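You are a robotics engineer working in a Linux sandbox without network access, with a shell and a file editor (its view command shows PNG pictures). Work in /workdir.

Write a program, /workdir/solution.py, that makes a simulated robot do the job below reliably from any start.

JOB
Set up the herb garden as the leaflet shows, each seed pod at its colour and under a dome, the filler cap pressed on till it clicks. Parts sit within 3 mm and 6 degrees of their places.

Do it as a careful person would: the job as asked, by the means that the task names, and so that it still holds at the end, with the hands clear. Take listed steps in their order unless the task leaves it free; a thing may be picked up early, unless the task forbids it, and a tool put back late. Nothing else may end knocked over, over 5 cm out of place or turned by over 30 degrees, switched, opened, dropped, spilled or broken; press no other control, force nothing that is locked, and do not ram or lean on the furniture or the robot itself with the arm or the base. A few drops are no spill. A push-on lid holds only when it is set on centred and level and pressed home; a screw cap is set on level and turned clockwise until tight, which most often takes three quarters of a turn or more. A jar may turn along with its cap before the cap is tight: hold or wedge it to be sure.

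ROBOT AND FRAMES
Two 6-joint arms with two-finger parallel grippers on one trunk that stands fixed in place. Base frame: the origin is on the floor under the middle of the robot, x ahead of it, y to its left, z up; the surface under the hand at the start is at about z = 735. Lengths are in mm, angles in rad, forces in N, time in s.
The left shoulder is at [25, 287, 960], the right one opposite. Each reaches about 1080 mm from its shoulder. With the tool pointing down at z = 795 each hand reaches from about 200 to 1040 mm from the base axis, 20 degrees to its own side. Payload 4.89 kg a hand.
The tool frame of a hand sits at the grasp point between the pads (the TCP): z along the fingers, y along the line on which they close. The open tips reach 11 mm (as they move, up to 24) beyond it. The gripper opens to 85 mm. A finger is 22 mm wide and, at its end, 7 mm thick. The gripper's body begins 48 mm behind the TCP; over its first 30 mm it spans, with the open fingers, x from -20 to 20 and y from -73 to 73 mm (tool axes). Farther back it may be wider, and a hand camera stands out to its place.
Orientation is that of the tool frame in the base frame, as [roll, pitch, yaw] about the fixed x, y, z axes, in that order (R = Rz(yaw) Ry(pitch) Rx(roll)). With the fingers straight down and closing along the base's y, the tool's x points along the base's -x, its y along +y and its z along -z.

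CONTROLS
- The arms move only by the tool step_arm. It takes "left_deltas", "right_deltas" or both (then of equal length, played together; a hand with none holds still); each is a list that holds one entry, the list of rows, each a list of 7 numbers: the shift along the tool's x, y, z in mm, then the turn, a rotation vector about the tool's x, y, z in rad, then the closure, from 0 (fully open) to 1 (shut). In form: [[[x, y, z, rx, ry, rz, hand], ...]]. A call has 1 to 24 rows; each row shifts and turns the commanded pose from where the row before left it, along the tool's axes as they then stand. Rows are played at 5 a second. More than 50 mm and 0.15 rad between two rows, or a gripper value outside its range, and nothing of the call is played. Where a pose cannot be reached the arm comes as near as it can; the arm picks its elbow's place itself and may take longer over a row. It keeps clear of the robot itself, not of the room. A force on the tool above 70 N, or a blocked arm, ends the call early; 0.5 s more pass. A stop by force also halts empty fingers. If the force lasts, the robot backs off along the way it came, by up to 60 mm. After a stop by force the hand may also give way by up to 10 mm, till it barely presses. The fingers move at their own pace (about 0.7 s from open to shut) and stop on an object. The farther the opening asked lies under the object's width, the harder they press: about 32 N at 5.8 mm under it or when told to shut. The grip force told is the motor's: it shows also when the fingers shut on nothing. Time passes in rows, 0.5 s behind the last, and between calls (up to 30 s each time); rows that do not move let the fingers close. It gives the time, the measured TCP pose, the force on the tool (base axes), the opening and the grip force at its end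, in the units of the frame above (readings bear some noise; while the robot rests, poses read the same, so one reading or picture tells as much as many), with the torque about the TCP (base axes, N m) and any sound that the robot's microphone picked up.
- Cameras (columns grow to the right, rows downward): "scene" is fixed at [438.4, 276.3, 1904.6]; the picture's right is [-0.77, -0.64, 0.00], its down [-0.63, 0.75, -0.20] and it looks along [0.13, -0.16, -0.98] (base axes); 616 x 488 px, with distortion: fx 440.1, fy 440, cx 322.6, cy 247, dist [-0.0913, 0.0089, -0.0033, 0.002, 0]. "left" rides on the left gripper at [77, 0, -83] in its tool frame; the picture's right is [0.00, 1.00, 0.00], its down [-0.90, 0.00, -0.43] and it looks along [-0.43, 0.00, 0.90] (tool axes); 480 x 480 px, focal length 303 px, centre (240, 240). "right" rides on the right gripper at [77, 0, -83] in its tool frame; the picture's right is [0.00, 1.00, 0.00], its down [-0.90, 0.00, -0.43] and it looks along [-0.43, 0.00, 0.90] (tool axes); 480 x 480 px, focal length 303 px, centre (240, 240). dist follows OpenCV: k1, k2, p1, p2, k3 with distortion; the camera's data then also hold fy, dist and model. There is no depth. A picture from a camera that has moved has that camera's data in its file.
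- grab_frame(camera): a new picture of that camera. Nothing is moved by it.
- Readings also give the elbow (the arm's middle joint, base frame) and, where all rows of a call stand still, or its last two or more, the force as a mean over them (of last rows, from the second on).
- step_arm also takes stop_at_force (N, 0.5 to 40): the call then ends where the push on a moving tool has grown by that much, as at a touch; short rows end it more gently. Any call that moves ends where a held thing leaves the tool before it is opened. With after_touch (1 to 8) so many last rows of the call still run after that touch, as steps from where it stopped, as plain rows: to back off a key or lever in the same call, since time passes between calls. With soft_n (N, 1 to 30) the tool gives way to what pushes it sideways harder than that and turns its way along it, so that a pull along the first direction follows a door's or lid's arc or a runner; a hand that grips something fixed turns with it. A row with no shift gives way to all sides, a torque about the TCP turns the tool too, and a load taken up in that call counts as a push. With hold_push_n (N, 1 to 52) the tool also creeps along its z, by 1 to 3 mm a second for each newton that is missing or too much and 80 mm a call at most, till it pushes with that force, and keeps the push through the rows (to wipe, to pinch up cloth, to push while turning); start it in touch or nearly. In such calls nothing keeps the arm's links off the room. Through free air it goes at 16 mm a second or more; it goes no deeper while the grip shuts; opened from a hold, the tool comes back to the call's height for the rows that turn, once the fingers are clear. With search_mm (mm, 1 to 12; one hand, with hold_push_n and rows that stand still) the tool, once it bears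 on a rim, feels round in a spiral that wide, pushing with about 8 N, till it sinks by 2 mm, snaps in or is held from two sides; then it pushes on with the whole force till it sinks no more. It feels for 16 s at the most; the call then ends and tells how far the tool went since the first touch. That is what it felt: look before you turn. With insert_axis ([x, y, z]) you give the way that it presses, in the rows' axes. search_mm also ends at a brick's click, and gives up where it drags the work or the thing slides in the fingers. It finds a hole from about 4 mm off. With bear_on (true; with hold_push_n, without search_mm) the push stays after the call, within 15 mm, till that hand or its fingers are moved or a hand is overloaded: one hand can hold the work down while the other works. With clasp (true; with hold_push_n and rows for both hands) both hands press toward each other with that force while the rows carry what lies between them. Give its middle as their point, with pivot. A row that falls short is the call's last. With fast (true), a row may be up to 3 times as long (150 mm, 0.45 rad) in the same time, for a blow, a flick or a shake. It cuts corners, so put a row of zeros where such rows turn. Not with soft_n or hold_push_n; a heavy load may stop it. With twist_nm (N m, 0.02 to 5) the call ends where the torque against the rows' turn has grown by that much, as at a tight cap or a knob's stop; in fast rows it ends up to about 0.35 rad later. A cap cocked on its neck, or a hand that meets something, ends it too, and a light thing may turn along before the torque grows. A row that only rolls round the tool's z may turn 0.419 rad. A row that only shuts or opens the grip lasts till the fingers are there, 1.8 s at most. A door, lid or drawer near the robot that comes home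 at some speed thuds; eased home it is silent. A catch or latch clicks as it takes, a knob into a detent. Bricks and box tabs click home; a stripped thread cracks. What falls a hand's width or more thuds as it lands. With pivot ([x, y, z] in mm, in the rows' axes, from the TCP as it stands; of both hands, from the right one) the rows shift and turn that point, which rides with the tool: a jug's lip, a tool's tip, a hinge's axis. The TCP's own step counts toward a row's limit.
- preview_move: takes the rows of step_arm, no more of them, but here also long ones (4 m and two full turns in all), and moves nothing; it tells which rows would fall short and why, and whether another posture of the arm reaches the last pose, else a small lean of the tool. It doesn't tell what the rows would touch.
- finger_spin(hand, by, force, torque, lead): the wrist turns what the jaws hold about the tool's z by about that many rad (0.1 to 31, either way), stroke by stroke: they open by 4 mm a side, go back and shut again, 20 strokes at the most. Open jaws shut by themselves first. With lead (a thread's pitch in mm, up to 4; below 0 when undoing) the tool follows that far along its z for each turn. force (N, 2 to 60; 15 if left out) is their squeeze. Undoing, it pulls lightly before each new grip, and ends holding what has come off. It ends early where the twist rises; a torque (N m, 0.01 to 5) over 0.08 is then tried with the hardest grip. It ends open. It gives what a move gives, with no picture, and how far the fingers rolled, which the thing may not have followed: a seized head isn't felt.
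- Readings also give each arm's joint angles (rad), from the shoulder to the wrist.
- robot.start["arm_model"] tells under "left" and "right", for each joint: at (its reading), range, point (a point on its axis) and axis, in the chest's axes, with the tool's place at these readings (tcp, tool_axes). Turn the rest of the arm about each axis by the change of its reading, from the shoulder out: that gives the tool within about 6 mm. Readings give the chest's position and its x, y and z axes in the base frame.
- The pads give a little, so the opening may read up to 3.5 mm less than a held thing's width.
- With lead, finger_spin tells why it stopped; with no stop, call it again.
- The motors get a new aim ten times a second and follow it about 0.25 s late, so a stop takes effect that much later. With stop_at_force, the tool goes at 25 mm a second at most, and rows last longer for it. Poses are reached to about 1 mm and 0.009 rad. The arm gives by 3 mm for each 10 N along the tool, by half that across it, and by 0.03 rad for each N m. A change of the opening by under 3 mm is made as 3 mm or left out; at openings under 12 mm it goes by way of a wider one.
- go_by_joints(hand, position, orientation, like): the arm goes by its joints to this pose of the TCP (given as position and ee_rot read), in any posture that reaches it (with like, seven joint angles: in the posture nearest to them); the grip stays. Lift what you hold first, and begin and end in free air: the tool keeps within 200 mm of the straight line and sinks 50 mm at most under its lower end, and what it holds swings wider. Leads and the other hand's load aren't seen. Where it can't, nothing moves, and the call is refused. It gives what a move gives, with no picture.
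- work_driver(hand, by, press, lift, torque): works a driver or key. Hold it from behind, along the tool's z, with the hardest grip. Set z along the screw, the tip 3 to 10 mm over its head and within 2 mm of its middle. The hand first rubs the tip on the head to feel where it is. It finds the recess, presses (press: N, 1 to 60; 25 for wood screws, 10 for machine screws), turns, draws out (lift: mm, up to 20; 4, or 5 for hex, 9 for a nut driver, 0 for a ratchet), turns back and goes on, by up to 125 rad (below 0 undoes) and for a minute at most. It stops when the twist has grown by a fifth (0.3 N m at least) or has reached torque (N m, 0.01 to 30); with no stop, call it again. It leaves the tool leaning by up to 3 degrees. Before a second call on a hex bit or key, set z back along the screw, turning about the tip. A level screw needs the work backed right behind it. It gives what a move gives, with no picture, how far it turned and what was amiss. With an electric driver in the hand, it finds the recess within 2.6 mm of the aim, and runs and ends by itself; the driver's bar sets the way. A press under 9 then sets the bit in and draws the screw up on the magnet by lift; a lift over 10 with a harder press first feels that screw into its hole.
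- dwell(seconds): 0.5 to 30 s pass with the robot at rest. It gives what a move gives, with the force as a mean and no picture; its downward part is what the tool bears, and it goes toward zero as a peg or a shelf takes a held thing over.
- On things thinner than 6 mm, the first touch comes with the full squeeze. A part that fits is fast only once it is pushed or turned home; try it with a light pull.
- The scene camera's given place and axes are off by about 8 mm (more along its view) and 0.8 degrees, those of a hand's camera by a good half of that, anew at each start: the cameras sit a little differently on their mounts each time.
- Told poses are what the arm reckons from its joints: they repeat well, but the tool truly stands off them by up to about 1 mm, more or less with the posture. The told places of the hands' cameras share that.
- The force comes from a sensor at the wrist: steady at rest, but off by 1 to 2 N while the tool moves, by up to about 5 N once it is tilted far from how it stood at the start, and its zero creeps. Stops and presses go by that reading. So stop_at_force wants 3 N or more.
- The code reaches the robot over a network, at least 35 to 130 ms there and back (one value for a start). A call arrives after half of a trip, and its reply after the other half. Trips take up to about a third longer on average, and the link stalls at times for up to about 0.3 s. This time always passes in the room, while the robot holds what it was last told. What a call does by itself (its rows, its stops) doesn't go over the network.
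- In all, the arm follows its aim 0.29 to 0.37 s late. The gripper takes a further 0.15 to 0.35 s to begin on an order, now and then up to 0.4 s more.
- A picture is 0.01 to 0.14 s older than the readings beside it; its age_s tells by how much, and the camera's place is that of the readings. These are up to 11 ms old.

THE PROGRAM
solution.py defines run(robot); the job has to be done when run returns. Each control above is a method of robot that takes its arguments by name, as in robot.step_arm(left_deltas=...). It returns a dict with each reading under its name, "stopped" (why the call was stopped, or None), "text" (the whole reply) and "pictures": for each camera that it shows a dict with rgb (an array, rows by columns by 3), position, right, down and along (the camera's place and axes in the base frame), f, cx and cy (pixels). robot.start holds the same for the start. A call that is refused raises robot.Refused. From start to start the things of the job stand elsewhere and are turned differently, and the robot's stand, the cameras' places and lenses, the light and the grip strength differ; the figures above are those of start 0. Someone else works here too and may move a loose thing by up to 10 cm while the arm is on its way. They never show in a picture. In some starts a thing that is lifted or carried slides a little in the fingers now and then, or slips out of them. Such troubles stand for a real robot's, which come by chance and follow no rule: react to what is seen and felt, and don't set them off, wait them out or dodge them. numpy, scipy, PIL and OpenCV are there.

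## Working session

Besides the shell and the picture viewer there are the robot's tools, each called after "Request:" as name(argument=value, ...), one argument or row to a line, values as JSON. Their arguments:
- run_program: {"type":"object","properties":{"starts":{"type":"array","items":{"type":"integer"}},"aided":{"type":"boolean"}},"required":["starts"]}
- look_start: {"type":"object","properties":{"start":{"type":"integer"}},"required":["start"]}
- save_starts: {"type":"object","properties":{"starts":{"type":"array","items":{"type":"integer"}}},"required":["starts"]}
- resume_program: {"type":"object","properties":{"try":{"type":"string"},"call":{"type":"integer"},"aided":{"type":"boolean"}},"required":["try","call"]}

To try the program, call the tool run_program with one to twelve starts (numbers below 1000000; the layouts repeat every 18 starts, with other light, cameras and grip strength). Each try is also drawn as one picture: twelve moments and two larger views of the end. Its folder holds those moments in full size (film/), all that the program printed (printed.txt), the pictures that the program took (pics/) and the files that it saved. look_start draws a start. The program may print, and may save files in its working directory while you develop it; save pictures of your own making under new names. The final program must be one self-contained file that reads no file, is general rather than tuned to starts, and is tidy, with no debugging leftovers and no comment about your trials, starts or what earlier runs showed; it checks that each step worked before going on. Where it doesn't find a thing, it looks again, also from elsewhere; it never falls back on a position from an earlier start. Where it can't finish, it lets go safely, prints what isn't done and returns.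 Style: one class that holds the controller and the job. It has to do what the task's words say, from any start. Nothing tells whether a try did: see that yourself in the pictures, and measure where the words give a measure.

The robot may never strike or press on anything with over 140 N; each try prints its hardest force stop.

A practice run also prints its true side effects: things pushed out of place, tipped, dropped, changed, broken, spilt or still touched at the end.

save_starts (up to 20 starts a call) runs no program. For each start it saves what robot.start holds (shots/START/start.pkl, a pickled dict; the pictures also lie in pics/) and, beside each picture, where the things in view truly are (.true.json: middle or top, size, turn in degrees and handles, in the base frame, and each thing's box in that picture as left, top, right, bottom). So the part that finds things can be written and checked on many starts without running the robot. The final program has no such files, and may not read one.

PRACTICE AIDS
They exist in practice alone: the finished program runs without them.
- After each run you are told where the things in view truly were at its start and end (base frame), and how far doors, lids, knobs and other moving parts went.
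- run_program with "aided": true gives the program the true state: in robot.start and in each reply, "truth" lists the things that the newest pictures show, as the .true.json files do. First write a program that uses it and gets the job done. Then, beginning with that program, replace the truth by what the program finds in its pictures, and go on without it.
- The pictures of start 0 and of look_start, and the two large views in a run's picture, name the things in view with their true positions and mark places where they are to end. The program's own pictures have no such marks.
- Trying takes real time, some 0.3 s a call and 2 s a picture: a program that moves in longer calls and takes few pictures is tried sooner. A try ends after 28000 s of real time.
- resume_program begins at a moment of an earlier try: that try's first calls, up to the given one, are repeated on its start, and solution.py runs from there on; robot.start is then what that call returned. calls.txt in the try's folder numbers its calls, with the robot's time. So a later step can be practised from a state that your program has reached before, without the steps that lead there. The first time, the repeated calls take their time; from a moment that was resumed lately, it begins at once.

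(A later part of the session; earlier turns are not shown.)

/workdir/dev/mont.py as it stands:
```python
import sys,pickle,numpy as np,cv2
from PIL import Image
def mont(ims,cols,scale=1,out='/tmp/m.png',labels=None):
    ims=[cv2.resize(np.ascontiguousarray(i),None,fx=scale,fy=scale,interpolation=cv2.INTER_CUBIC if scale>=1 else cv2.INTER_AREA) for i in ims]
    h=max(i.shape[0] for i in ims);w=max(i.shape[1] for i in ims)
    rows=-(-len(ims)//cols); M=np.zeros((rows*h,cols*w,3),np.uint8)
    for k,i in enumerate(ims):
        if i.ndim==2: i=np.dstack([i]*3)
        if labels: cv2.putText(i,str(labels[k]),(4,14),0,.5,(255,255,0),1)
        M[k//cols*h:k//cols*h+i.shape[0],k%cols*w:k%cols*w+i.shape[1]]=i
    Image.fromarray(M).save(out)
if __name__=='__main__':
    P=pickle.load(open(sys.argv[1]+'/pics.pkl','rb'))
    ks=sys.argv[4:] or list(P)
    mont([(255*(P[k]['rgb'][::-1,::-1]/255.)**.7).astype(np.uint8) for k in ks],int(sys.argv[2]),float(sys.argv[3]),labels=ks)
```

```bash
cd /workdir/dev && cat src/40_move* src/50_see*
```

```text
class Gardener:
    """Drives the robot, keeps track of the parts and puts them together."""

    def __init__(self, robot):
        self.robot, self.reading, self.heard = robot, robot.start, ''
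        self.aim = {hand: self.measured(hand) for hand in HANDS}
        self.opening = dict.fromkeys(HANDS, WIDE_OPEN)
        self.mount = dict.fromkeys(HANDS, frame())
        self.table, self.leaflet = 735.0, NOTHING
        self.steps = leaflet_steps()
        self.things = [Record(kind=kind, pose=None, last_seen=None, sought_at=None, misses=0)
                       for kind in (*TRAYS.values(), TANK, *(step.kind for step in self.steps))]
        self.trays, self.tank = dict(zip(TRAYS, self.things)), self.things[2]
        self.out_of_reach = {hand: [] for hand in HANDS}
        self.held = None
        self.inspected = None

    # ------------------------------------------------------------ moving

    def measured(self, hand):
        axes = Rotation.from_euler('xyz', self.reading[hand + '_ee_rot']).as_matrix()
        return frame(self.reading[hand + '_position'], axes)

    def width(self, hand):
        return self.reading[hand + '_grip_width']

    def force(self, hand):
        return np.array(self.reading[hand + '_contact_force'])

    def load(self, hand):
        """The thing that a hand holds, if any."""
        return self.held.thing if self.held and self.held.hand == hand else None

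    def play(self, hand, rows, **options):
        """Plays rows of shifts and turns; tells whether they ran to their end."""
        rows = [[*row, 1 - self.opening[hand] / WIDE_OPEN] for row in np.asarray(rows).tolist()]
        for first in range(0, len(rows), 24):
            try:
                self.reading = self.robot.step_arm(**{hand + '_deltas': [rows[first:first + 24]]}, **options)
            except self.robot.Refused as refusal:
                raise Mishap(f'a move was refused: {refusal}') from refusal
            self.heard += str(self.reading.get('heard') or '')
            if self.reading['stopped'] or self.fell_short():
                if 'changed by as much' not in str(self.reading['stopped']): log('   stop:', str(self.reading['stopped'])[:200], self.force(hand))  #D
                return False
        return True

    def fell_short(self):
        return 'out of reach' in self.reading['text']

    def move(self, hand, *goals, stride=45, **options):
        """Moves through the poses and comes to rest; tells whether the hand got there."""
        legs = [path(hand, start, end, stride) for start, end in zip((self.aim[hand], *goals), goals)]
        poses = np.vstack([[self.aim[hand]], *legs, [goals[-1]] * 2])
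        arrived = (self.play(hand, rows_along(poses), **options)
                   and spacing(self.measured(hand), goals[-1]) < 6 + 0.4 * norm(self.force(hand)))
        self.aim[hand] = goals[-1] if arrived else self.measured(hand)
        if not arrived and not self.reading['stopped']: log('   SHORT', ps(goals[-1]), ps(self.aim[hand]), [l for l in self.reading['text'].split('\n') if 'reach' in l])  #D
        if self.fell_short() and spacing(self.aim[hand], goals[-1]) < 200:
            self.out_of_reach[hand].append(goals[-1])
        if self.load(hand):
            self.check_grip(settle=not arrived)
        return arrived

    def set_fingers(self, hand, opening):
        self.opening[hand] = float(np.clip(opening, 0, WIDE_OPEN))
        self.play(hand, np.zeros((4, 6)))

    def gripping(self, hand):
        return self.width(hand) > 3 and self.reading[hand + '_grasp_force'] > 4

    def check_grip(self, settle):
        """Keeps track of the held thing, or of where it fell from."""
        hand, thing = self.held.hand, self.held.thing
        thing.pose = self.measured(hand) @ thing.in_hand
        thing.last_seen = middle_of(thing)
        if settle:
            self.set_fingers(hand, self.opening[hand])
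        if not self.gripping(hand):
            self.held = None
            self.lose(thing)
            self.move(hand, raised(self.aim[hand], max(self.table + 260 - self.aim[hand][2, 3], 20)), stride=20)
            raise Mishap(f'the {thing.kind.name} slipped out of the fingers')

    def travel(self, hand, goal):
        """Goes to a pose in free air, over whatever is in the way but no higher."""
        start, load = self.aim[hand], self.load(hand)
        solids, points = self.room(load).solids, hand_shape(round(self.width(hand))).points[::3]
        if load:
            points = np.vstack([points, apply(load.in_hand, load.kind.points[::2])])

        def clearance(tool):
            return min(distances(solids, apply(tool, points), 18).min(),
                       distances(solids, arm(hand, tool).joints, 88).min() - 70)

        needed = min(clearance(start), clearance(goal)) - 1
        for level in np.arange(min(start[2, 3], goal[2, 3], self.table + 400), self.table + 480, 20):
            out, back = (raised(pose, max(level - pose[2, 3], 0)) for pose in (start, goal))
            if all(clearance(tool) > needed for tool in sweep(hand, out, back, 2 * len(path(hand, out, back, 35)))):
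                break
        if not self.move(hand, out, back, goal, stride=32 if load else 45):
            raise Mishap(f'the {hand} hand was stopped on its way')

    def stand_aside(self, hand):
        """Lifts a hand away to its own side."""
        rest = tool_down((430, 560 * HANDS[hand], self.table + 440))
        if self.load(hand):
            x, y, _ = self.trays[hand].last_seen
            rest = frame((0.8 * x, y + 120 * HANDS[hand], self.table + 330), self.aim[hand][:3, :3])
        if spacing(self.aim[hand], rest) > 10:
            self.travel(hand, rest)

    def take_turn(self, hand):
        """Clears the table for one hand."""
        self.stand_aside(OTHER[hand])

    # ------------------------------------------------------------ knowing where things are

    def located(self, *without):
        return [thing for thing in self.things if thing.pose is not None and thing not in without]

    def missing(self, kind=None):
        return [thing for thing in self.things if thing.pose is None and kind in (None, thing.kind)]

    def garden(self):
        """The tank and the parts that are in their places."""
        return [self.tank, *(step.part for step in self.steps if step.part)]

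    def loose(self, kind=None):
        """The parts that are not yet in their places."""
        garden = self.garden()
        return [thing for thing in self.things if thing.kind.grasps and thing not in garden and kind in (None, thing.kind)]

    def opaque(self, *without):
        return np.vstack([self.leaflet, *(placed(thing.kind.solids, thing.pose)
                                          for thing in self.located(*without) if not thing.kind.clear)])

    def seat(self, step):
        """Where the part of a step belongs."""
        base = step.base
        return (self.tank.pose if base is None else base.part.pose if base.part else self.seat(base)) @ step.offset

    def floor_under(self, point):
        trays = [tray.pose[2, 3] + TRAY_FLOOR for tray in self.trays.values() if tray.pose is not None
                 and (np.abs(apply(inv(tray.pose), point)[:2]) < tray.kind.size[:2] / 2).all()]
        return max(trays, default=self.table)

    def lose(self, thing):
        log('   LOST', thing.kind.name, ps(thing.pose))  #D
        thing.pose, thing.sought_at = None, None

    def impossible(self, kind, pose):
        """Whether a thing in this pose would hang in the air, be inside something, or be a drawing on the leaflet."""
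        def exposed(kind, pose):
            points = np.vstack([kind.points, (kind.points + kind.middle) / 2]) if kind is PUMP else kind.points
            return apply(pose, points[points[:, 2] >= kind.nests * (tilt_of(pose) < 15)])

        def inside(solids, points):
            return (distances(solids, points, 0) < -2.5).sum() > 1

        middle, points = apply(pose, kind.middle), apply(pose, kind.points)
        at_seat = self.tank.pose is not None and any(norm(middle - apply(self.seat(step), kind.middle)) < 25
                                                     for step in self.steps if step.kind is kind)
        return (points[:, 2].min() < self.table - 6 or distances(self.room().solids, points, 7).min() > 6
                or kind is POST and distances(self.leaflet, points, 16).min() < 15
                or any(other.kind is kind and norm(middle - middle_of(other)) < 15 for other in self.located())
                or any(inside(placed(kind.solids, pose), exposed(other.kind, other.pose))
                       or inside(placed(other.kind.solids, other.pose), exposed(kind, pose))
                       for other in self.located(*self.garden() * at_seat)))

    # ------------------------------------------------------------ looking

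    def snap(self, hand):
        picture = self.robot.grab_frame(camera=hand)['pictures'][hand]
        view = view_of(picture, self.width(hand))
        view.pose, view.tool = view.told @ self.mount[hand], view.told @ inv(CAMERA)
        keep_view(self, hand, view, picture)  #D
        self.aim[hand] = frame(view.tool[:3, 3], self.aim[hand][:3, :3])
        return view

    def look_at(self, hand, target, angles, distance):
        """Pictures of a spot from each (yaw, lean), taken from above anything that may stand there."""
        hand, views = OTHER[hand] if self.load(hand) else hand, []
        self.take_turn(hand)
        self.opening[hand] = WIDE_OPEN
        for yaw, lean in angles:
            self.travel(hand, viewpoint(hand, target, distance, yaw * HANDS[hand], lean, self.table + 255))
            views.append(self.snap(hand))
        return views

    def evidence(self, kind, pose, views, others):
        """How well the views bear out that a thing has this pose."""
        near = views_of(apply(pose, kind.middle), views, 5)
        edges = match(kind, pose, near, others)[0] + shift_scores(kind, pose, np.zeros((1, 3)), near)[0]
        inside = apply(pose, 0.7 * kind.points + 0.3 * kind.middle)
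        too_bright = kind.black and np.median(seen_colours(inside, near, others)) > 0.55
        return edges / 2 if len(near) > 1 and not too_bright else 0

    def judge(self, kind, poses, views):
        """The poses refined, each with its evidence."""
        others = self.opaque()
        for pose in poses:
            near, upright = views_of(apply(pose, kind.middle), views, 5), tilt_of(pose) < 0.01
            pose = fit(kind, pose, near, others, UPRIGHT if upright else ANY_WAY)
            above = pose[2, 3] - self.floor_under(pose[:3, 3])
            if upright and kind.grasps and abs(above) < 5:
                pose = fit(kind, raised(pose, -above), near, others, SLIDING, (2, 1.5))
            yield Record(pose=pose, score=self.evidence(kind, pose, views, others))

    def candidates(self, kind, centre, radius, views):
        """Batches of likely poses for things of a kind: standing, lying, at their seats, on top of other things."""
        low, high = np.array(centre[:2]) - radius, np.array(centre[:2]) + radius
        floor, count = self.table + TRAY_FLOOR / 2, 3 if kind.size[0] > 200 else 20
        yield search(kind, [frame()], low, high, floor, views, count)
        if kind is POST:
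            near = views_of(np.array([*centre[:2], floor]), views, 7)
            yield [pose for point, along in straight_lines(near, self.table, self.located(), self.opaque(), 10)
                   for pose in poses_along(kind, point, along, views_of(point, views, 5))]
        elif kind.lying:
            yield search(kind, kind.lying, low, high, floor, views, count)
        if kind.grasps and self.tank.pose is not None:
            seats = [self.seat(step) for step in self.steps if step.kind is kind and not step.part]
            yield [perched(kind, seat, views) for seat in seats if norm(seat[:2, 3] - centre[:2]) < radius]
            for thing in self.located():
                for level in thing.kind.shelves if tilt_of(thing.pose) < 5 else ():
                    outline_points = apply(thing.pose, thing.kind.points)[:, :2]
                    first, last = np.maximum(low, outline_points.min(0)), np.minimum(high, outline_points.max(0))
                    for rests in ([frame()], kind.lying) if (first < last).all() else ():
                        yield search(kind, rests, first, last, thing.pose[2, 3] + level, views, 4) if rests else []

    def adopt(self, kind, findings, least, views):
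        """Takes the best findings with at least this score for the missing things of a kind."""
        for found in sorted(findings, key=lambda found: -found.score):
            if found.score > least and self.missing(kind) and not self.impossible(kind, found.pose):
                thing = self.missing(kind)[0]
                thing.pose = found.pose
                if found.score > kind.proof + 0.1:
                    thing.last_seen = middle_of(thing)
                log('   found', kind.name, ps(found.pose), round(found.score, 2))  #D
                if kind is POD:
                    thing.hue = unit(tint(apply(found.pose, POD_TOP), views, self.opaque()))

    def find(self, kind, centre, radius, views):
        """Looks in the views for the missing things of a kind."""
        findings = []
        for poses in self.candidates(kind, centre, radius, views) if self.missing(kind) else ():
            findings += self.judge(kind, poses, views)
            self.adopt(kind, findings, kind.proof + 0.05, views)
            if not self.missing(kind):
                break
        self.adopt(kind, findings, kind.proof, views)
        if self.missing(kind): log('   not found', kind.name, [(ps(f.pose), round(f.score, 2)) for f in sorted(findings, key=lambda f: -f.score) if not self.impossible(kind, f.pose)][:2])  #D

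    def review(self, thing, views):
        """Follows a thing that has been nudged a little, and gives up a part that the views do not bear out."""
        kind, others, near = thing.kind, self.opaque(thing), np.arange(-12, 12.1, 0.8)
        turned = [nudged(thing.pose, np.r_[0, 0, 0, angle * UP], middle_of(thing)) for angle in np.radians(range(-3, 4))]
        pose = fit(kind, likeliest(kind, turned, grid(near, near, [0]), views), views, others, SLIDING, (2, 1.5))
        before, now = (self.evidence(kind, guess, views, others) for guess in (thing.pose, pose))
        log('   review', kind.name, round(before, 2), round(now, 2), (pose - thing.pose)[:2, 3].round(1))  #D
        if now > max(before + 0.08, kind.proof):
            thing.pose = pose
        elif kind.grasps and 0 != before < 0.6 * kind.proof:
            self.lose(thing)

    def look_for(self, thing, attempt):
        """Looks for a thing where it was last seen, and then all over the table, from other sides at each attempt."""
        angles = np.array(ALL_SIDES) + (20 * (attempt % 3 - 1), 0)
        places = [(thing.last_seen, 130), *((np.array([620, y, self.table]), 280) for y in (0, 350, -350))]
        for centre, radius in [places[0], *sorted(places[1:], key=lambda place: norm(place[0] - thing.last_seen))]:
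            target = np.array([*centre[:2], self.table + 30])
            views = self.look_at('left' if centre[1] > 0 else 'right', target, angles, 230 + 0.7 * radius)
            for other in self.located(*self.garden()):
                if norm(middle_of(other)[:2] - centre[:2]) < radius + 100 * other.kind.large:
                    self.review(other, views)
            for kind in dict.fromkeys(other.kind for other in self.missing()):
                self.find(kind, centre, radius, views)
            if thing.pose is not None:
                return
        raise Mishap(f'the {thing.kind.name} is nowhere to be seen')

    def survey(self):
        """Pictures both trays and the tank, calibrates the cameras on them, and finds what they show."""
        views, centres, points = [], {}, []
        for hand in HANDS:
            self.move(hand, raised(self.aim[hand], self.table + 415 - self.aim[hand][2, 3]))
        for hand, side in HANDS.items():
            self.take_turn(hand)
            own = []
            for x in (740, 420):
                self.travel(hand, tool_down((x, 250 * side, self.table + 415)))
                own.append(self.snap(hand))
            centres[hand] = darkest_patch(own, (330, 320 * side - 230), (950, 320 * side + 230), self.table)
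            own += self.look_at(hand, centres[hand] + 15 * UP, ALL_SIDES, 370)
            self.mount[hand], seen = calibrate(own)
            for view in own:
                view.pose = view.told @ self.mount[hand]
            views += own
            points.append(seen)
        self.take_stock(views, centres, np.vstack(points))

    def take_stock(self, views, centres, points):
        """Finds the leaflet, the trays, the tank and the parts in the survey's views."""
        above = points[:, 2] - self.table
        self.leaflet = upright_board(points[(above > 85) & (above < 330) & (norm(points[:, :2], axis=1) < 1350)], self.table)
        for hand, tray in self.trays.items():
            tray.last_seen = centres[hand]
            self.find(tray.kind, centres[hand], 70, views)
        self.tank.last_seen = sum(centres.values()) / 2
        self.find(TANK, self.tank.last_seen, 150, views)
        for kind, hand in STOCK:
            tray, large = self.trays[hand].pose, kind.size[0] > 200
            centre = centres[hand] if tray is None else apply(tray, (0, 91 * large, 0))
            for thing in self.missing(kind):
                thing.last_seen = centre
            self.find(kind, centre, 70 if large else 240, views)

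    # ------------------------------------------------------------ checking the garden

    def register(self, views, reach):
        """Moves the garden as a whole to where the views show it, up to reach mm away; tells whether they do."""
        garden, tank = self.garden(), self.tank.pose
        whole = shape([as_piece(thing.kind.seated, inv(tank) @ thing.pose) for thing in garden if not thing.kind.clear],
                      period=360)
        others, starts = self.opaque(*garden), [tank]
        if reach > 20:
            starts += search(whole, [frame()], tank[:2, 3] - reach, tank[:2, 3] + reach, self.table, views, 2)
        elif reach:
            near = np.linspace(-reach, reach, 29)
            starts.append(likeliest(whole, [tank @ turn('z', yaw) for yaw in range(-6, 7)], grid(near, near, [0]), views))
        pose, score, count = best_fit(whole, starts, views, others, UPRIGHT if reach else UPRIGHT / (8, 8, 30, 300))
        log(f'   register v{views[-1].n} {score:.2f}/{count} d={(pose[:3, 3] - tank[:3, 3]).round(1)} yaw {yaw_of(pose) - yaw_of(tank):.2f}')  #D
        for thing in garden if score > SEATED_PROOF and count > 25 else ():
            thing.pose = pose @ inv(tank) @ thing.pose
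        return score > SEATED_PROOF or count < 100

    def in_place(self, step, pose):
        """Whether a part in this pose sits as the step wants it."""
        kind, off = step.kind, inv(self.seat(step)) @ pose
        top = kind.middle + UP * kind.size / 2
        yaw = (yaw_of(off) + 45) % kind.period - 45 if kind.period else 0
        return norm(apply(off, top) - top) < kind.leeway and abs(yaw) < 6 and tilt_of(pose) < kind.slant

    def sits(self, step, views):
        """Measures a seated part again; tells whether it is in its place, as far as the views show it."""
        kind, seat, others = step.kind.seated, self.seat(step), self.opaque(step.part)
        starts = [seat, *(frame((*way, 0)) @ seat for way in 2.2 * CIRCLE[::9])]
        freedom = ANY_WAY if kind in (POST, HOOD) and len(views) > 1 else SLIDING / 5
        pose, score, count = best_fit(kind, starts, views, others, freedom, (2, 2, 1.5))
        fine = score > (0.8 if kind.black else 1) * SEATED_PROOF and self.in_place(step, pose)
        if kind is POD:
            fine &= tint(apply(pose, POD_TOP), views, others) @ step.hue > 0.22
        note_seat(self, step, pose, score, count, fine, views)  #D
        if fine and count > 60 and len(views) > 1:
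            step.part.pose = raised(pose, seat[2, 3] - pose[2, 3])
        return fine or count < 20 + 10 * len(views)

    def inspect(self, hand, angles, steps):
        """Measures the garden from these sides; gives those of the steps whose parts are not in their places."""
        centre = apply(self.tank.pose, (0, 10, 60 + 45 * (self.loose(POST) == [])))
        views = self.look_at(hand, centre, angles, 270)
        if not self.register(views, 18):
            self.register(views, 130)
            raise Mishap('the tank is not where it was')
        for step in self.steps:
            if step.kind is POD and step.base.base.part and len(self.loose(POD)) == len(HOLES):
                strip = STRIP + (step.base.offset[0, 3], 0, 0)
                step.hue = unit(tint(apply(step.base.base.part.pose, strip), views, self.opaque()))
        return [step for step in self.steps if step.part and not self.sits(step, views) and step in steps]
```

```bash
cd /workdir/dev && cat src/60_plan* src/70_handle*
```

```text
    # ------------------------------------------------------------ planning

    def room(self, *without, also=()):
        """Everything that a hand has to keep clear of, as solids and as points on edges."""
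        furniture = np.vstack([BEAM, self.leaflet])
        solids, points = [furniture, placed(TABLE_TOP, frame(UP * self.table))], [np.zeros((0, 3))]
        for thing in (*self.located(*without), *also):
            wobbly = thing in self.loose(POST) and tilt_of(thing.pose) < 20
            solids.append(placed(grown(thing.kind.solids, 3 * wobbly), thing.pose))
            points.append(apply(thing.pose, thing.kind.points))
        return Record(solids=np.vstack(solids), points=np.vstack(points), furniture=furniture)

    def way_out(self, thing, *without):
        """The least step aside after which a thing can be lifted past the others, or None if it is covered."""
        own, points = placed(thing.kind.solids, thing.pose), apply(thing.pose, thing.kind.points)
        others = [other for other in self.located(thing, *without) if other in self.loose()]
        solids = np.vstack([NOTHING, *(placed(other.kind.solids, other.pose) for other in others)])
        edges = np.vstack([points[:0], *(apply(other.pose, other.kind.points) for other in others)])
        edges = edges[((edges > points.min(0) - 15) & (edges < points.max(0) + 15))[:, :2].all(1)]
        everything = self.room(thing, *without).solids

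        def overlap(shift):
            return -min(distances(solids, points + shift, 0).min(), distances(own, edges - shift, 0).min(initial=0))

        for step in [np.zeros(3)] + [np.r_[size * way, 3] for size in (6, 12) for way in CIRCLE[::3]]:
            if step.any() and distances(everything, points + step, 0).min() < 0:
                continue
            if all(overlap(step + lift * UP) <= (0 if step.any() else 1.5) for lift in range(4, 80, 4)):
                return step
        return None

    def plan(self, thing, start, goal, *without):
        """The roomiest way to carry a thing from start to goal in one grasp; its cost is infinite if there is none."""
        kind, best, known = thing.kind, Record(cost=np.inf), {}
        aside = self.way_out(thing, *without) if start is thing.pose else np.zeros(3)
        if aside is None:
            return best
        rooms = [self.room(thing, *without, also=[Record(kind=kind, pose=pose)]) for pose in (start, goal)]
        tops = [apply(pose, kind.points)[:, 2].max() for pose in (start, goal)]

        def stop(hand, tool, width, end):
            """At one end of the way: the cost, how far to open, and the shift that takes the open fingers clear."""
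            key = (hand, width, end, np.round(tool + 1e-4, 2).astype(np.float32).tobytes())
            if key not in known:
                away = unit(UP - tool[2, 1] * tool[:3, 1]) * max(tops[end] - tool[2, 3] + 55, 60)
                missed = any(norm((pose - tool)[:2, 3]) < 60 and norm((pose - tool)[:3, :3]) < 0.4
                             for pose in self.out_of_reach[hand])
                cost, opening = strain(hand, tool) + 200 * missed, None
                if cost < np.inf:
                    crowds = {width + slack: crowding(hand, tool, width + slack, rooms[end]) for slack in (5, 9, 16)}
                    opening = min(crowds, key=crowds.get)
                    free = crowds[width + 5] < np.inf and all(
                        crowding(hand, frame(share * away) @ tool, opening, rooms[end]) < np.inf
                        for share in (0.15, 0.35, 0.6, 1))
                    cost += crowds[opening] if free else np.inf
                known[key] = Record(cost=cost, opening=opening, away=away)
            return known[key]

        goals = np.array([goal @ turn('z', yaw) for yaw in range(0, 360, kind.period or 15)])
        nearer = min(HANDS, key=lambda hand: norm(self.trays[hand].last_seen - start[:3, 3]))
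        options = [(grasp.cost + 25 * (hand != nearer), hand, grasp) for hand in HANDS for grasp in kind.grasps]
        if self.held and start is self.held.thing.pose:
            options = [(0, self.held.hand, Record(pose=inv(thing.in_hand), width=self.held.grasp.width))]
        bounds = [cost + strain(hand, start @ grasp.pose) + leaning(min(goals @ grasp.pose, key=lambda tool: tool[2, 2]))
                  for cost, hand, grasp in options]
        for index in np.argsort(bounds):
            cost, hand, grasp = options[index]
            if bounds[index] + 3 >= best.cost:
                break
            pick = stop(hand, start @ grasp.pose, grasp.width, 0)
            for end in goals if cost + pick.cost < best.cost else ():
                place = stop(hand, end @ grasp.pose, grasp.width, 1)
                if cost + pick.cost + place.cost < best.cost:
                    best = Record(cost=cost + pick.cost + place.cost, thing=thing, hand=hand, grasp=grasp,
                                  pick=pick, place=place, aside=aside, goal=end, step=None)
        return best

    def free_spots(self, thing):
        """For each way in which a thing can rest, the best place on the table to put it down for a while."""
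        kind, room = thing.kind, self.room(thing)
        behind = self.leaflet[:, :2] + np.outer((-1, 1), self.leaflet[:, 3] * self.leaflet[:, [7, 10]]).reshape(-1, 2)
        hull = ConvexHull(np.vstack([room.points[::5, :2], behind]))
        spots = grid(np.arange(330, 900, 20), np.arange(-600, 600, 20), [self.table])
        solids = room.solids[room.solids[:, 2] > self.table]
        for rest in kind.lying + [frame()] * (kind is not POST):
            for yaw in range(0, 360 if tilt_of(rest) > 1 else kind.period or 1, 45):
                pose = turn('z', yaw) @ rest
                corners = apply(pose, kind.middle + kind.size * grid((-0.5, 0.5), (-0.5, 0.5), (-0.5, -0.2, 0.2, 0.5)))
                points = (spots[:, None] + corners).reshape(-1, 3)
                on_table = (points[:, :2] @ hull.equations[:, :2].T + hull.equations[:, 2]).max(1) < 0
                space = (distances(solids, points, 70) * on_table).reshape(len(spots), -1).min(1)
                best = np.argmax(space - 0.05 * norm(spots - thing.pose[:3, 3], axis=1))
                if space[best] > 12:
                    yield frame(spots[best]) @ pose

    def plan_parking(self, thing, *without):
        """The best move of a thing to a free spot, with the cost of its move from there to its seat added."""
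        seat = self.seat(next(step for step in self.steps if step.kind is thing.kind and not step.part))
        best = Record(cost=np.inf)
        for spot in self.free_spots(thing):
            move = self.plan(thing, thing.pose, spot, *without)
            if move.cost + EXTRA_MOVE < best.cost:
                onward = self.plan(thing, spot, seat, *without).cost
                move.cost += EXTRA_MOVE + (min(onward, 1000) if self.held else onward)
                best = min(best, move, key=cost_of)
        return best

    def parts_for(self, step):
        """The loose parts that would do for a step: for a seed pod, the one with the colour of its strip."""
        parts = [thing for thing in self.loose(step.kind) if thing.pose is not None]
        if step.kind is POD and parts:
            waiting = [other for other in self.steps if other.kind is POD and not other.part]
            likeness = np.array([[other.hue @ pod.hue for pod in parts] for other in waiting])
            parts = [parts[pod] for row, pod in zip(*linear_sum_assignment(-likeness)) if waiting[row] is step]
        return parts

    def next_move(self, step):
        """A move that does the step, or else one that prepares it: to get a better grasp or to make room."""
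        seat, best = self.seat(step), Record(cost=np.inf)
        parts = sorted(self.parts_for(step), key=lambda thing: tilt_of(thing.pose))
        if self.held:
            thing = self.held.thing
            if thing in parts and thing.misses < 2:
                best = self.plan(thing, thing.pose, seat)
                best.step = step
            return best if best.cost < np.inf else self.plan_parking(thing)
        for thing in parts:
            if best.cost > ROOMY / 2:
                best = min(best, self.plan(thing, thing.pose, seat), key=cost_of)
        best.step = step
        for thing in parts if best.cost > ROOMY else ():
            best = min(best, self.plan_parking(thing), key=cost_of)
            for other in self.located(thing):
                if other in self.loose() and distances(placed(other.kind.solids, other.pose),
                                                       apply(thing.pose, thing.kind.points), 80).min() < 80:
                    eased = self.plan(thing, thing.pose, seat, other).cost
                    if min(eased, best.cost) == np.inf:
                        eased = self.plan_parking(thing, other).cost
                    if eased + EXTRA_MOVE < best.cost:
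                        move = self.plan_parking(other)
                        move.cost += eased - EXTRA_MOVE
                        best = min(best, move, key=cost_of)
        return best

    # ------------------------------------------------------------ handling

    def confirm(self, thing, view):
        """Updates where a thing is from a close view; tells whether it is still about where it was."""
        kind, others, near = thing.kind, self.opaque(thing), np.arange(-8, 8.1, 0.8)
        pose = fit(kind, likeliest(kind, [thing.pose], grid(near, near, [0]), [view], 0.008), [view], others, SLIDING,
                   (3, 2, 1.5))
        there = match(kind, pose, [view], others)[0] > 0.75 * kind.proof
        note_fit(self, 'confirm', thing, pose, view)  #D
        if there:
            thing.pose = pose
        return there

    def check_hold(self, thing, view):
        """Updates how a held thing sits in the hand, if it looks different; gives how far it has moved."""
        looks, others = thing.looks, self.opaque(thing)
        before = view.tool @ thing.in_hand
        now = slid(looks, before, view, others)
        score = match(looks, now, [view], others)[0]
        gain = score - match(looks, before, [view], others)[0]
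        moved = norm(apply(now, looks.points) - apply(before, looks.points), axis=1).max()
        note_hold(self, thing, before, now, gain, moved, view)  #D
        changed = gain > np.clip(0.4 * score, 0.12, 0.2) and moved > 1.5 or looks.large and gain > 0 and moved < 3
        thing.pose = now if changed else before
        thing.in_hand = inv(view.tool) @ thing.pose
        note_fit(self, 'held', thing, thing.pose, view)  #D
        return moved * changed

    def let_go(self, hand, stop):
        """Opens the fingers as far as there is room and takes them clear."""
        self.held = None
        self.set_fingers(hand, stop.opening)
        self.move(hand, frame(stop.away) @ self.aim[hand], stride=15)

    def holds_as_planned(self, move, tool):
        """Whether the fingers, sent to this tool pose, have the thing as the grasp wants it, by feel and by sight."""
        hand, thing, kind = move.hand, move.thing, move.thing.kind
        if not self.gripping(hand) or self.width(hand) > move.grasp.width + 2.5:
            return False
        view, others = self.snap(hand), self.opaque(thing)
        thing.in_hand = frame(apply(inv(view.tool), tool[:3, 3]) * (1, 0, 1)) @ inv(move.grasp.pose)
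        # One close view places a small part less well than the grasp does, so only later changes of its looks count.
        thing.looks = kind if kind.large else as_seen(kind, view.tool @ thing.in_hand, view, others)
        moved = self.check_hold(thing, view)
        score, count = match(thing.looks, thing.pose, [view], others)
        return moved < 8 and (count < 25 or score > 0.9 * kind.proof)

    def pick_up(self, move):
        hand, thing, grasp = move.hand, move.thing, move.grasp
        name, planned = thing.kind.name, thing.pose
        self.take_turn(hand)
        self.opening[hand] = move.pick.opening
        self.travel(hand, frame(move.pick.away) @ thing.pose @ grasp.pose)
        if not self.confirm(thing, self.snap(hand)) or spacing(planned, thing.pose) > 4:
            self.lose(thing)
            raise Mishap(f'the {name} is not where it was')
        tool = thing.pose @ grasp.pose
        arrived = self.move(hand, frame(0.8 * move.pick.away) @ tool, tool, stride=5, stop_at_force=5)
        if arrived:
            self.set_fingers(hand, grasp.width - thing.kind.squeeze)
        log('   grip', arrived, self.width(hand), self.reading[hand + '_grasp_force'], self.force(hand))  #D
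        if not (arrived and self.holds_as_planned(move, tool)):
            self.let_go(hand, move.pick)
            self.lose(thing)
            raise Mishap(f'the fingers did not get hold of the {name}')
        self.held, thing.misses, move.origin = move, 0, frame(move.aside) @ self.aim[hand]
        self.move(hand, move.origin, raised(move.origin, 30), stride=10)

    def put_back(self, move):
        """Sets the held thing down where it was picked up."""
        self.take_turn(move.hand)
        self.travel(move.hand, raised(move.origin, 45))
        if self.lower(move.hand, move.origin[2, 3]) == np.inf:
            raise Mishap(f'the {move.thing.kind.name} could not be put back')
        self.let_go(move.hand, move.pick)
        self.lose(move.thing)

    def lower(self, hand, level, entry=0, spiral=0):
        """Lowers a held thing by touch; gives how far above a level the tool stopped, infinite if it met nothing.

        A part that has to go entry mm into its seat is pushed on for as long as that helps.
        If it stays on the rim, it is moved round in a spiral that many mm wide.
        """
        short, searched = np.inf, False
        for force in (4, 8, 8, 8, 8, 8, 8):
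            start = self.aim[hand]
            if self.move(hand, raised(start, level - 16 - start[2, 3]), stride=2.5, stop_at_force=force):
                return np.inf
            gained, short = short - (self.aim[hand][2, 3] - level), self.aim[hand][2, 3] - level
            log('   touch', round(short, 1), (self.aim[hand] - start)[:2, 3].round(1), self.force(hand), self.width(hand), self.reading[hand + '_grasp_force'])  #D
            if short < 2.5 or not entry or gained < 1.5 and (searched or short < entry / 2):
                break
            if gained < 1.5:
                self.play(hand, np.zeros((3, 6)), hold_push_n=10, search_mm=spiral, insert_axis=(-start[2, :3]).tolist())
                log('   search', self.force(hand), (self.reading['stopped'] or '')[28:50], self.reading.get(f'the {hand} tool went since the first touch'))  #D
                self.aim[hand], self.inspected = self.measured(hand), None
                short, searched = np.inf, True
        return short

    def set_down(self, move):
        """Brings the held thing to its seat or to a free spot, aiming by the camera and lowering by touch."""
        hand, thing, step = move.hand, move.thing, move.step
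        name, entry, goal = thing.kind.name, thing.kind.entry if step else 4, move.goal
        spin = inv(self.seat(step)) @ goal if step else None
        self.take_turn(hand)
        self.travel(hand, raised(goal @ inv(thing.in_hand), entry + 16))
        for _ in range(3):
            view = self.snap(hand)
            if self.check_hold(thing, view) > 12:
                return
            if step and not self.register([view], 0):
                raise Mishap('the tank is not where it was')
            goal = self.seat(step) @ spin if step else goal
            tool = goal @ inv(thing.pose) @ self.aim[hand]
            log('   aim', (goal[:3, 3] - thing.pose[:3, 3]) @ tool[:3, :3], self.width(hand))  #D
            aimed = norm((goal - thing.pose)[:2, 3]) < 0.7
            self.move(hand, raised(tool, entry + 7), stride=10)
            if aimed or not step:
                break
        self.heard, level = '', tool[2, 3] + CAP_STROKE * (thing.kind is CAP)
        if self.lower(hand, level, entry if step else 0, thing.kind.spiral) > (thing.kind.drop if step else 8):
            thing.misses += 1
            self.move(hand, raised(tool, entry + 20), stride=5)
            raise Mishap(f'the {name} did not go down into its place')
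        if step and thing.kind is HOOD:
            self.square_up(hand, step.base)
        self.let_go(hand, move.place)
        thing.pose, thing.misses = goal, 0
        if step:
            self.finish(hand, step, thing)
            if not self.sits(step, [self.snap(hand)]):
                self.inspected = None
        else:
            self.lose(thing)

    def square_up(self, hand, post):
        """Turns the held hood square to the tank; the post under it has some play in its socket."""
        angle = np.radians(yaw_of(inv(self.held.thing.pose) @ self.tank.pose))
        log('   square', np.degrees(angle))  #D
        self.move(hand, nudged(self.aim[hand], np.r_[0, 0, 0, angle * UP], self.held.thing.pose[:3, 3]))
        post.part.pose = self.seat(post)

    def finish(self, hand, step, thing):
        """Counts a step as done with this part; the cap has to click first."""
        thing.pose = self.seat(step)
        if thing.kind is CAP and 'snap' not in self.heard:
            self.press_home(hand, thing)
            if 'snap' not in self.heard:
                thing.misses += 1
                self.lose(thing)
                raise Mishap('the filler cap did not click')
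        step.part = thing

    def press_home(self, hand, cap):
        """Presses the cap with the shut fingertips, a little harder each time, till it clicks."""
        tool = min((tool_down(apply(cap.pose, UP * (CAP.size[2] + CAP_STROKE + tip_reach(0))), yaw) for yaw in ALL_ROUND),
                   key=lambda tool: strain(hand, tool))
        self.take_turn(hand)
        self.set_fingers(hand, 0)
        self.travel(hand, raised(tool, 25))
        note_fit(self, 'cap', cap, fit(CAP, raised(cap.pose, CAP_STROKE), [view := self.snap(hand)], self.opaque(cap), ANY_WAY[:, 2:3]), view)  #D
        for depth in np.arange(0, 32, 2.5):
            if 'snap' in self.heard or self.force(hand)[2] > 55 or not self.move(hand, raised(tool, -depth), stride=3):
                break
            log('   press', depth, round(self.measured(hand)[2, 3] - tool[2, 3], 1), self.force(hand), self.heard)  #D
        self.move(hand, raised(tool, 55), stride=10)
        self.set_fingers(hand, WIDE_OPEN)

    # ------------------------------------------------------------ the job

    def check_work(self, hand):
        """Inspects the garden; a part that is amiss counts as loose again, unless it is fast or under others."""
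        latest = [step.kind for step in self.steps if step.part][-1:]
        uppermost = [step for step in self.steps if step.kind in (*latest, DOME) and step.kind is not CAP]
        doubtful = self.inspect(hand, THREE_SIDES, uppermost)
        amiss = doubtful and self.inspect(hand, np.add(ALL_SIDES, (15, 0)), doubtful)
        for step in amiss:
            self.lose(step.part)
            step.part.misses, step.part = 2, None
        if amiss:
            raise Mishap(f'the {amiss[0].kind.name} does not sit right')

    def advance(self, step):
        """Does the next thing that a step needs."""
        if self.tank.last_seen is None:
            return self.survey()
        if not self.held:
            for thing in self.missing():
                needed = thing.kind is TANK or thing.kind is step.kind and (step.kind is POD or not self.parts_for(step))
                if needed or thing.sought_at is not step.kind:
                    thing.sought_at = step.kind
                    return self.look_for(thing, step.tries)
            for thing in self.parts_for(step):
                if thing.misses < 2 and self.in_place(step, thing.pose):
                    self.inspected = None
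                    return self.finish('left', step, thing)
        move = self.next_move(step)
        note_move(move)  #D
        hand = move.hand if move.cost < np.inf else 'left'
        if self.inspected != (hand, step.kind):
            self.check_work(hand)
            self.inspected = (hand, step.kind)
        elif move.cost == np.inf:
            if self.held:
                self.put_back(self.held)
            for thing in self.parts_for(step):
                self.lose(thing)
            raise Mishap(f'there is no way to bring the {step.kind.name} to its place')
        else:
            if not self.held:
                self.pick_up(move)
            self.set_down(move)

    def work(self):
        """Takes the steps in their order, then checks the last; gives what stopped the work, if anything did."""
        while True:
            step = next((step for step in self.steps if not step.part), None)
            counted = step or self.steps[-1]
            checkpoint(self, counted)  #D
            counted.tries += 1
            try:
                if not step:
                    return self.check_work('right')
                self.advance(step)
            except Mishap as mishap:
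                log('   MISHAP', mishap)  #D
                if counted.tries > PATIENCE:
                    return mishap
                if self.held:
                    self.inspected = None
            if counted.tries > 2 * PATIENCE:
                return Mishap(f'the {counted.kind.name} took too many tries')

    def withdraw(self):
        """Puts back whatever is still held, or else sets it down where it is, and takes both hands away."""
        with suppress(Mishap):
            if self.held:
                self.put_back(self.held)
        with suppress(Mishap):
            if self.held:
                hand, tool = self.held.hand, self.aim[self.held.hand]
                self.move(hand, raised(tool, self.table - tool[2, 3]), stride=5, stop_at_force=4)
                self.let_go(hand, Record(opening=self.held.pick.opening, away=120 * UP))
        for hand in HANDS:
            with suppress(Mishap):
                self.stand_aside(hand)

    def run(self):
        resume(self)  #D
        trouble = self.work()
        self.withdraw()
        if trouble:
            print(f'Stopped: {trouble}. Not done:', ', '.join(step.kind.name for step in self.steps if not step.part))
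        else:
            print('The herb garden is set up.')


def run(robot):
    Gardener(robot).run()
```

```bash
cd /workdir/dev && cp -r src /tmp/src_v5 && cat ed.py ck.py build.py t6.py && ls && ls /workdir | head -50
```

```text
import glob
def rep(old,new,count=1):
    hits=[f for f in sorted(glob.glob('/workdir/dev/src/*.py'))+['/workdir/dev/debug.py'] if old in open(f).read()]
    n=sum(open(f).read().count(old) for f in hits)
    assert n==count,(n,old)
    for f in hits:
        s=open(f).read(); open(f,'w').write(s.replace(old,new))
def block(start,end,new):
    hits=[f for f in sorted(glob.glob('/workdir/dev/src/*.py')) if start in open(f).read()]
    assert len(hits)==1,(hits,start)
    s=open(hits[0]).read(); assert s.count(start)==1,start
    a=s.index(start); b=s.index(end,a+1) if end else len(s)
    open(hits[0],'w').write(s[:a]+new+s[b:])
from rv import *
import off
class _U(pickle.Unpickler):
    def persistent_load(s, n): return Record if n == 'Record' else KN[n]
def cks(run): return sorted(int(f.split('/')[-1][:-4]) for f in glob.glob(f'/workdir/runs/{run}/ck/*.pkl'))
def ck(run,call):
    G=Gardener.__new__(Gardener); d=_U(open(f'/workdir/runs/{run}/ck/{call}.pkl','rb')).load()
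    G.__init__(Record(start=d['reading'])); G.__dict__.update(d); return G
def show(m):
    if m.cost==np.inf: return 'no plan'
    a,b=(angle_between((p@m.grasp.pose)[:3,2],-UP) for p in (m.thing.pose,m.goal))
    return f'plan {m.thing.kind.name}{ps(m.thing.pose)} {"" if m.step else "PARK" + ps(m.goal)} {m.hand} c{m.cost:.0f} ({m.pick.cost:.0f},{m.place.cost:.0f}) w{m.grasp.width} o{m.pick.opening}/{m.place.opening} lean {a:.0f}/{b:.0f}'
import sys,glob,re
a=dict(x.split('=') for x in sys.argv[1:])
s=''.join(open(f).read() for f in sorted(glob.glob('/workdir/dev/src/*.py')))
if 'final' in a:
    s=''.join(l for l in s.splitlines(True) if not l.rstrip().endswith('#D'))
else:
    r=(a['run'],int(a['call'])) if 'run' in a else None
    s+=f"\nRESUME={r}\nSTOP_AT={a.get('stop',99)}\n"+open('/workdir/dev/debug.py').read()+(open(a['extra']).read() if 'extra' in a else '')
compile(s,'s','exec'); open('/workdir/solution.py','w').write(s); print(len(s.splitlines()),'lines')
from off import *
import off
KN={**TRAYS,**{k.name:k for k in(TANK,PUMP,DECK,CAP,POT,POD,DOME,POST,HOOD)}}
def world(s):
    st=pickle.load(open(f'../shots/{s}/start.pkl','rb')); G=Gardener(Record(start=st))
    f=f'/tmp/w{s}.pkl'
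    if not os.path.exists(f):
        W,pts,tr=load(s); L=[]; off.log=lambda *a: L.append(' '.join(a[1:])) if 0 else L.append(a[1][-4:]+str(a[3])) if a[0].strip()=='found' else L.append(str(a))
        t=time.time()
        G.take_stock(list(W.values()),{h:darkest_patch([W[f'o{h[0]}0'],W[f'o{h[0]}1']],(330,sg*320-230),(950,sg*320+230),735) for h,sg in HANDS.items()},pts)
        print(s,f'{time.time()-t:.0f}s',' '.join(l[:200] for l in L),flush=True)
        pickle.dump(([t.pose for t in G.things],G.leaflet),open(f,'wb'))
    P,G.leaflet=pickle.load(open(f,'rb'))
    for t,p in zip(G.things,P): t.last_seen=None if p is None else p[:3,3]
    for t,p in zip(G.things,P): t.pose=p
    return G
if __name__=='__main__':
  for s in map(int,sys.argv[1:]):
    G=world(s); print('   missing',[t.kind.name for t in G.things if t.pose is None],[ps(inv(G.trays['left'].pose)@t.pose) for t in G.things if t.kind in(POST,PUMP) and t.pose is not None])
a.py
ba.py
base.py
base2.py
build.py
cal004.pkl
ck.py
debug.py
dims.py
dims2.py
dims3.py
ed.py
ev.sh
f1.py
f10.py
f11.py
f2.py
f3.py
f4.py
f5.py
f6.py
f7.py
f8.py
f9.py
geo.py
h1.py
lg.sh
mc.py
mont.py
o1.py
o2.py
off.py
refine.py
rv.py
s1.py
s2.py
s3.py
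s4.py
src
t1.py
t2.py
t3.py
t3b.py
t4.py
t5.py
t6.py
t7.py
t8.py
t9.py
dev
pics
runs
shots
solution.py
start0
tr.py
```

```bash
cd /workdir/dev && cat debug*.py 2>/dev/null | head -150; cat lg.sh ev.sh; cat off.py | head -80
```

```text
# ======== development harness
import pickle, time, os, sys, traceback
np.set_printoptions(suppress=True, precision=2, linewidth=200)
cv2.setNumThreads(1)
_LOG = open('log.txt', 'w'); _CALLS = [0]; _META = []; _TRUTH = []; _FITS = []; _T0 = time.time()
_KINDS = {**TRAYS, **{k.name: k for k in (TANK, PUMP, DECK, CAP, POT, POD, DOME, POST, HOOD)}}
def _kn(k): return next(n for n, v in _KINDS.items() if v is k)
def log(*a): print(*a, file=_LOG, flush=True)
def ps(p): return f'({p[0,3]:.1f},{p[1,3]:.1f},{p[2,3]:.1f} y{yaw_of(p):.1f} t{tilt_of(p):.1f})'
class _P(pickle.Pickler):
    def persistent_id(s, o):
        if o is Record: return 'Record'
        return next((n for n, v in _KINDS.items() if v is o), None)
class _U(pickle.Unpickler):
    def persistent_load(s, n): return Record if n == 'Record' else _KINDS[n]
class _Stop(BaseException): pass
def checkpoint(G, step):
    i = G.steps.index(step)
    if G.held is None or True: log(f'== step {i} {step.kind.name} call {_CALLS[0]} t={G.reading["time"]:.0f} real={time.time()-_T0:.0f} cpu={time.process_time():.0f}')
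    os.makedirs('ck', exist_ok=True)
    _P(open(f'ck/{_CALLS[0]}.pkl', 'wb')).dump({k: v for k, v in G.__dict__.items() if k != 'robot'})
    pickle.dump((_META, _FITS), open('meta.pkl', 'wb'))
    if i >= STOP_AT: raise _Stop
def resume(G):
    if RESUME:
        G.__dict__.update(_U(open(f'/workdir/runs/{RESUME[0]}/ck/{RESUME[1]}.pkl', 'rb')).load()); _CALLS[0] = RESUME[1]
        for a, b in zip(G.steps, leaflet_steps()): a.offset = b.offset
        G.reading = G.robot.start
    return RESUME
def keep_view(G, hand, view, picture):
    view.hand = hand; view.n = len(_META); os.makedirs('v', exist_ok=True)
    cv2.imwrite(f'v/{view.n}.png', np.asarray(picture['rgb'])[..., ::-1])
    _META.append(dict({k: v for k, v in picture.items() if k != 'rgb'}, hand=view.hand, fingers=view.fingers, mount=G.mount[view.hand], width=G.width(hand), truth=list(_TRUTH), aim=G.aim[view.hand], call=_CALLS[0], things=[(_kn(t.kind), t.pose) for t in G.things]))
def note_fit(G, tag, thing, pose, view):
    others = G.opaque(thing); sc, n = match(thing.kind, pose, [view], others); R = G.aim[view.hand][:3, :3]
    d = (apply(pose, thing.kind.middle) - apply(thing.pose, thing.kind.middle)) @ R
    r = np.degrees(Rotation.from_matrix(pose[:3, :3] @ thing.pose[:3, :3].T).as_rotvec()) @ R
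    tr = ''
    if tag in ('held', 'confirm'):
        c = apply(pose, thing.kind.middle); near = [t for t in _TRUTH if t['name'][-3:] == thing.kind.name[-3:] and norm(t['centre'] - c) < 30]
        if near: t = min(near, key=lambda t: norm(t['centre'] - c)); tr = f" TRUE d={((t['centre'] - c) @ R).round(1)} t{t['tilt']}"
    log(f'   {tag}#{len(_FITS)} {thing.kind.name} v{view.n} {sc:.2f}/{n} d={d.round(1)} r={r.round(1)}{tr}')
    _FITS.append(dict(tag=tag, kind=_kn(thing.kind), before=thing.pose, pose=pose, view=view.n, others=others, score=sc, count=n, d=d, r=r))
def note_hold(G, thing, before, now, gain, moved, view):
    R = view.tool[:3, :3]; p = apply(view.tool, (0, 0, 14)); D = now @ inv(before)
    log(f'   hold {match(thing.looks, before, [view], G.opaque(thing))[0]:.2f} gain {gain:.2f} moved {moved:.1f} d={((apply(D, p) - p) @ R).round(1)} r={(np.degrees(Rotation.from_matrix(D[:3, :3]).as_rotvec()) @ R).round(1)}')
def note_seat(G, step, pose, score, count, fine, views):
    k = step.kind; L = inv(G.seat(step)) @ pose; d = apply(L, k.middle) - k.middle
    log(f'   sits#{len(_FITS)} {k.name} {G.steps.index(step)} v{views[-1].n}x{len(views)} {score:.2f}/{count} d={d.round(1)} y{yaw_of(L):.1f} t{tilt_of(pose):.1f} {"" if fine else "BAD"}')
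    _FITS.append(dict(tag='sits', kind=_kn(k), before=G.seat(step), pose=pose, view=views[-1].n, nv=len(views), others=G.opaque(step.part), score=score, count=count, d=d, step=G.steps.index(step)))
def note_move(m):
    if m.cost == np.inf: return log('   no plan')
    a, b = (angle_between((p @ m.grasp.pose)[:3, 2], -UP) for p in (m.thing.pose, m.goal))
    log(f'   plan {m.thing.kind.name}{ps(m.thing.pose)} {"" if m.step else "PARK" + ps(m.goal)} {m.hand} c{m.cost:.0f} ({m.pick.cost:.0f},{m.place.cost:.0f}) w{m.grasp.width} o{m.pick.opening}/{m.place.opening} lean {a:.0f}/{b:.0f}')
class _Proxy:
    def __init__(s, r): s._r = r; s.start = r.start; s.Refused = r.Refused
    def __getattr__(s, n):
        def call(**k):
            _CALLS[0] += 1
            o = getattr(s._r, n)(**k)
            extra = {a: b for a, b in o.items() if not a.startswith(('left_', 'right_', 'chest', 'stopped')) and 'joints allow' not in a and a not in ('time', 'text', 'stopped', 'pictures', 'truth')}
            if n == 'grab_frame': _TRUTH[:] = o.get('truth') or []
            if o.get('heard'): log('   heard', _CALLS[0], o['heard'])
            return o
        return call
_run = run
def run(robot):
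    try: _run(_Proxy(robot))
    except _Stop: pass
    except Exception: log(traceback.format_exc()); print('CRASH', traceback.format_exc()[-200:])
    finally: pickle.dump((_META, _FITS), open('meta.pkl', 'wb')); log(f'END calls {_CALLS[0]} real={time.time()-_T0:.0f} cpu={time.process_time():.0f}')
#!/bin/bash
# lg.sh run from to [width]
awk "/== step $2 /{p=1} /== step $3 /{p=0} p" /workdir/runs/$1*/log.txt | grep -v -e 'sits.*x3.*[0-9] $' -e '0.00/0' -e '^left' -e '^right' -e '== ' -e 'stop: stopped in row 3' | sed -e 's/^ *//' -e 's/d=\[0. 0. 0.\] r=\[0. 0. 0.\]//' -e 's/  */ /g' -e 's/stopped in row 3 .*commanded pose is now the measured one \[.time: [0-9.]*.,/SANK/' -e 's/the [a-z]* tool went since the first touch//' | uniq | cut -c1-${4:-120}
#!/bin/bash
# ev.sh run [n] : events only
awk '/== step/{k=$3} /MISHAP|LOST|SHORT|search|thud|square|Traceback|no plan|stop: .*(left the tool|blocked|70 N)/{print k": "$0} /sits.*BAD/{split($0,a,"/"); split(a[2],b," "); if (b[1]>=50 && !(k>13 && /seed pod/)) print k": "$0} /touch/{if ($2>2.5||$2<-3) print k": "$1,$2}' /workdir/runs/$1/log.txt | sed -e 's/  */ /g' | cut -c1-110 | uniq | head -${2:-30}
import os; os.environ['OMP_NUM_THREADS']='1'; os.environ['OPENBLAS_NUM_THREADS']='1'
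import pickle,sys,glob,json,time
_s=''.join(open(f).read() for f in sorted(glob.glob('/workdir/dev/src/*.py'))); open('/tmp/all.py','w').write(_s); exec(compile(_s,'/tmp/all.py','exec'))
cv2.setNumThreads(1)
from mont import mont
np.set_printoptions(suppress=True,precision=2,linewidth=200)
gam=lambda im,g=.7:(255*(np.clip(im,0,255)/255.)**g).astype(np.uint8)
def at(x,y,z,yaw): return frame((x,y,z))@turn('z',yaw)
F4=np.diag([5,5,5,0,0,.1])[:,[0,1,2,5]]; F6=np.diag([5,5,5,.1,.1,.1]);F3=F4[:,[0,1,3]]
def crop(kind,pose,v,size=460,others=NOTHING,pad=20):
    _,p,n=visible_edges(kind,pose,v,others); uv=project(v,p); a=project(v,apply(pose,kind.edges[:,:3])).clip(0,480); c=(a.min(0)+a.max(0))/2; s=size/((a.max(0)-a.min(0)).max()+pad)
    im=cv2.warpAffine(gam(v.rgb),np.array([[s,0,size/2-s*c[0]],[0,s,size/2-s*c[1]]]),(size,size),flags=cv2.INTER_CUBIC)
    for q in (uv-c)*s+size/2: cv2.circle(im,tuple(np.round(q*8).astype(int)),8,(255,0,0),-1,cv2.LINE_AA,3)
    return im[::-1,::-1].copy()
def overlay(things,v,s=2):
    im=cv2.resize(gam(v.rgb),None,fx=s,fy=s,interpolation=cv2.INTER_CUBIC)
    for i,(kind,pose) in enumerate(things):
        _,p,n=visible_edges(kind,pose,v,NOTHING)
        for q in (project(v,p)+.5)*s-.5: cv2.circle(im,tuple(np.round(q*8).astype(int)),6,[(255,0,0),(0,255,0),(255,0,255),(0,255,255)][i%4],-1,cv2.LINE_AA,3)
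    return im[::-1,::-1].copy()
def load(s,cal=True):
    P=pickle.load(open(f'/workdir/runs/{"005" if s==0 else "006"}_start{s}/pics.pkl','rb'))
    W={k:view_of(c,85) for k,c in P.items() if k!='scene' and k[0]!='g'}
    for k,v in W.items(): v.hand=P[k]['hand']
    f=f'/tmp/cal{s}.pkl'
    if not os.path.exists(f): pickle.dump({h:calibrate([v for v in W.values() if v.hand==h]) for h in HANDS},open(f,'wb'))
    C=pickle.load(open(f,'rb'))
    if cal:
        for v in W.values(): v.pose=v.told@C[v.hand][0]
    tr=json.load(open(f'/workdir/shots/{s}/pics/000_scene.true.json'))['things']
    return W,np.vstack([c[1] for c in C.values()]),tr
VERB=[0]
def log(*a):
    if VERB[0]: print(*a)
def keep_view(*a): pass
def ps(p): return f'({p[0,3]:.1f},{p[1,3]:.1f},{p[2,3]:.1f} y{yaw_of(p):.1f} t{tilt_of(p):.1f})'
```

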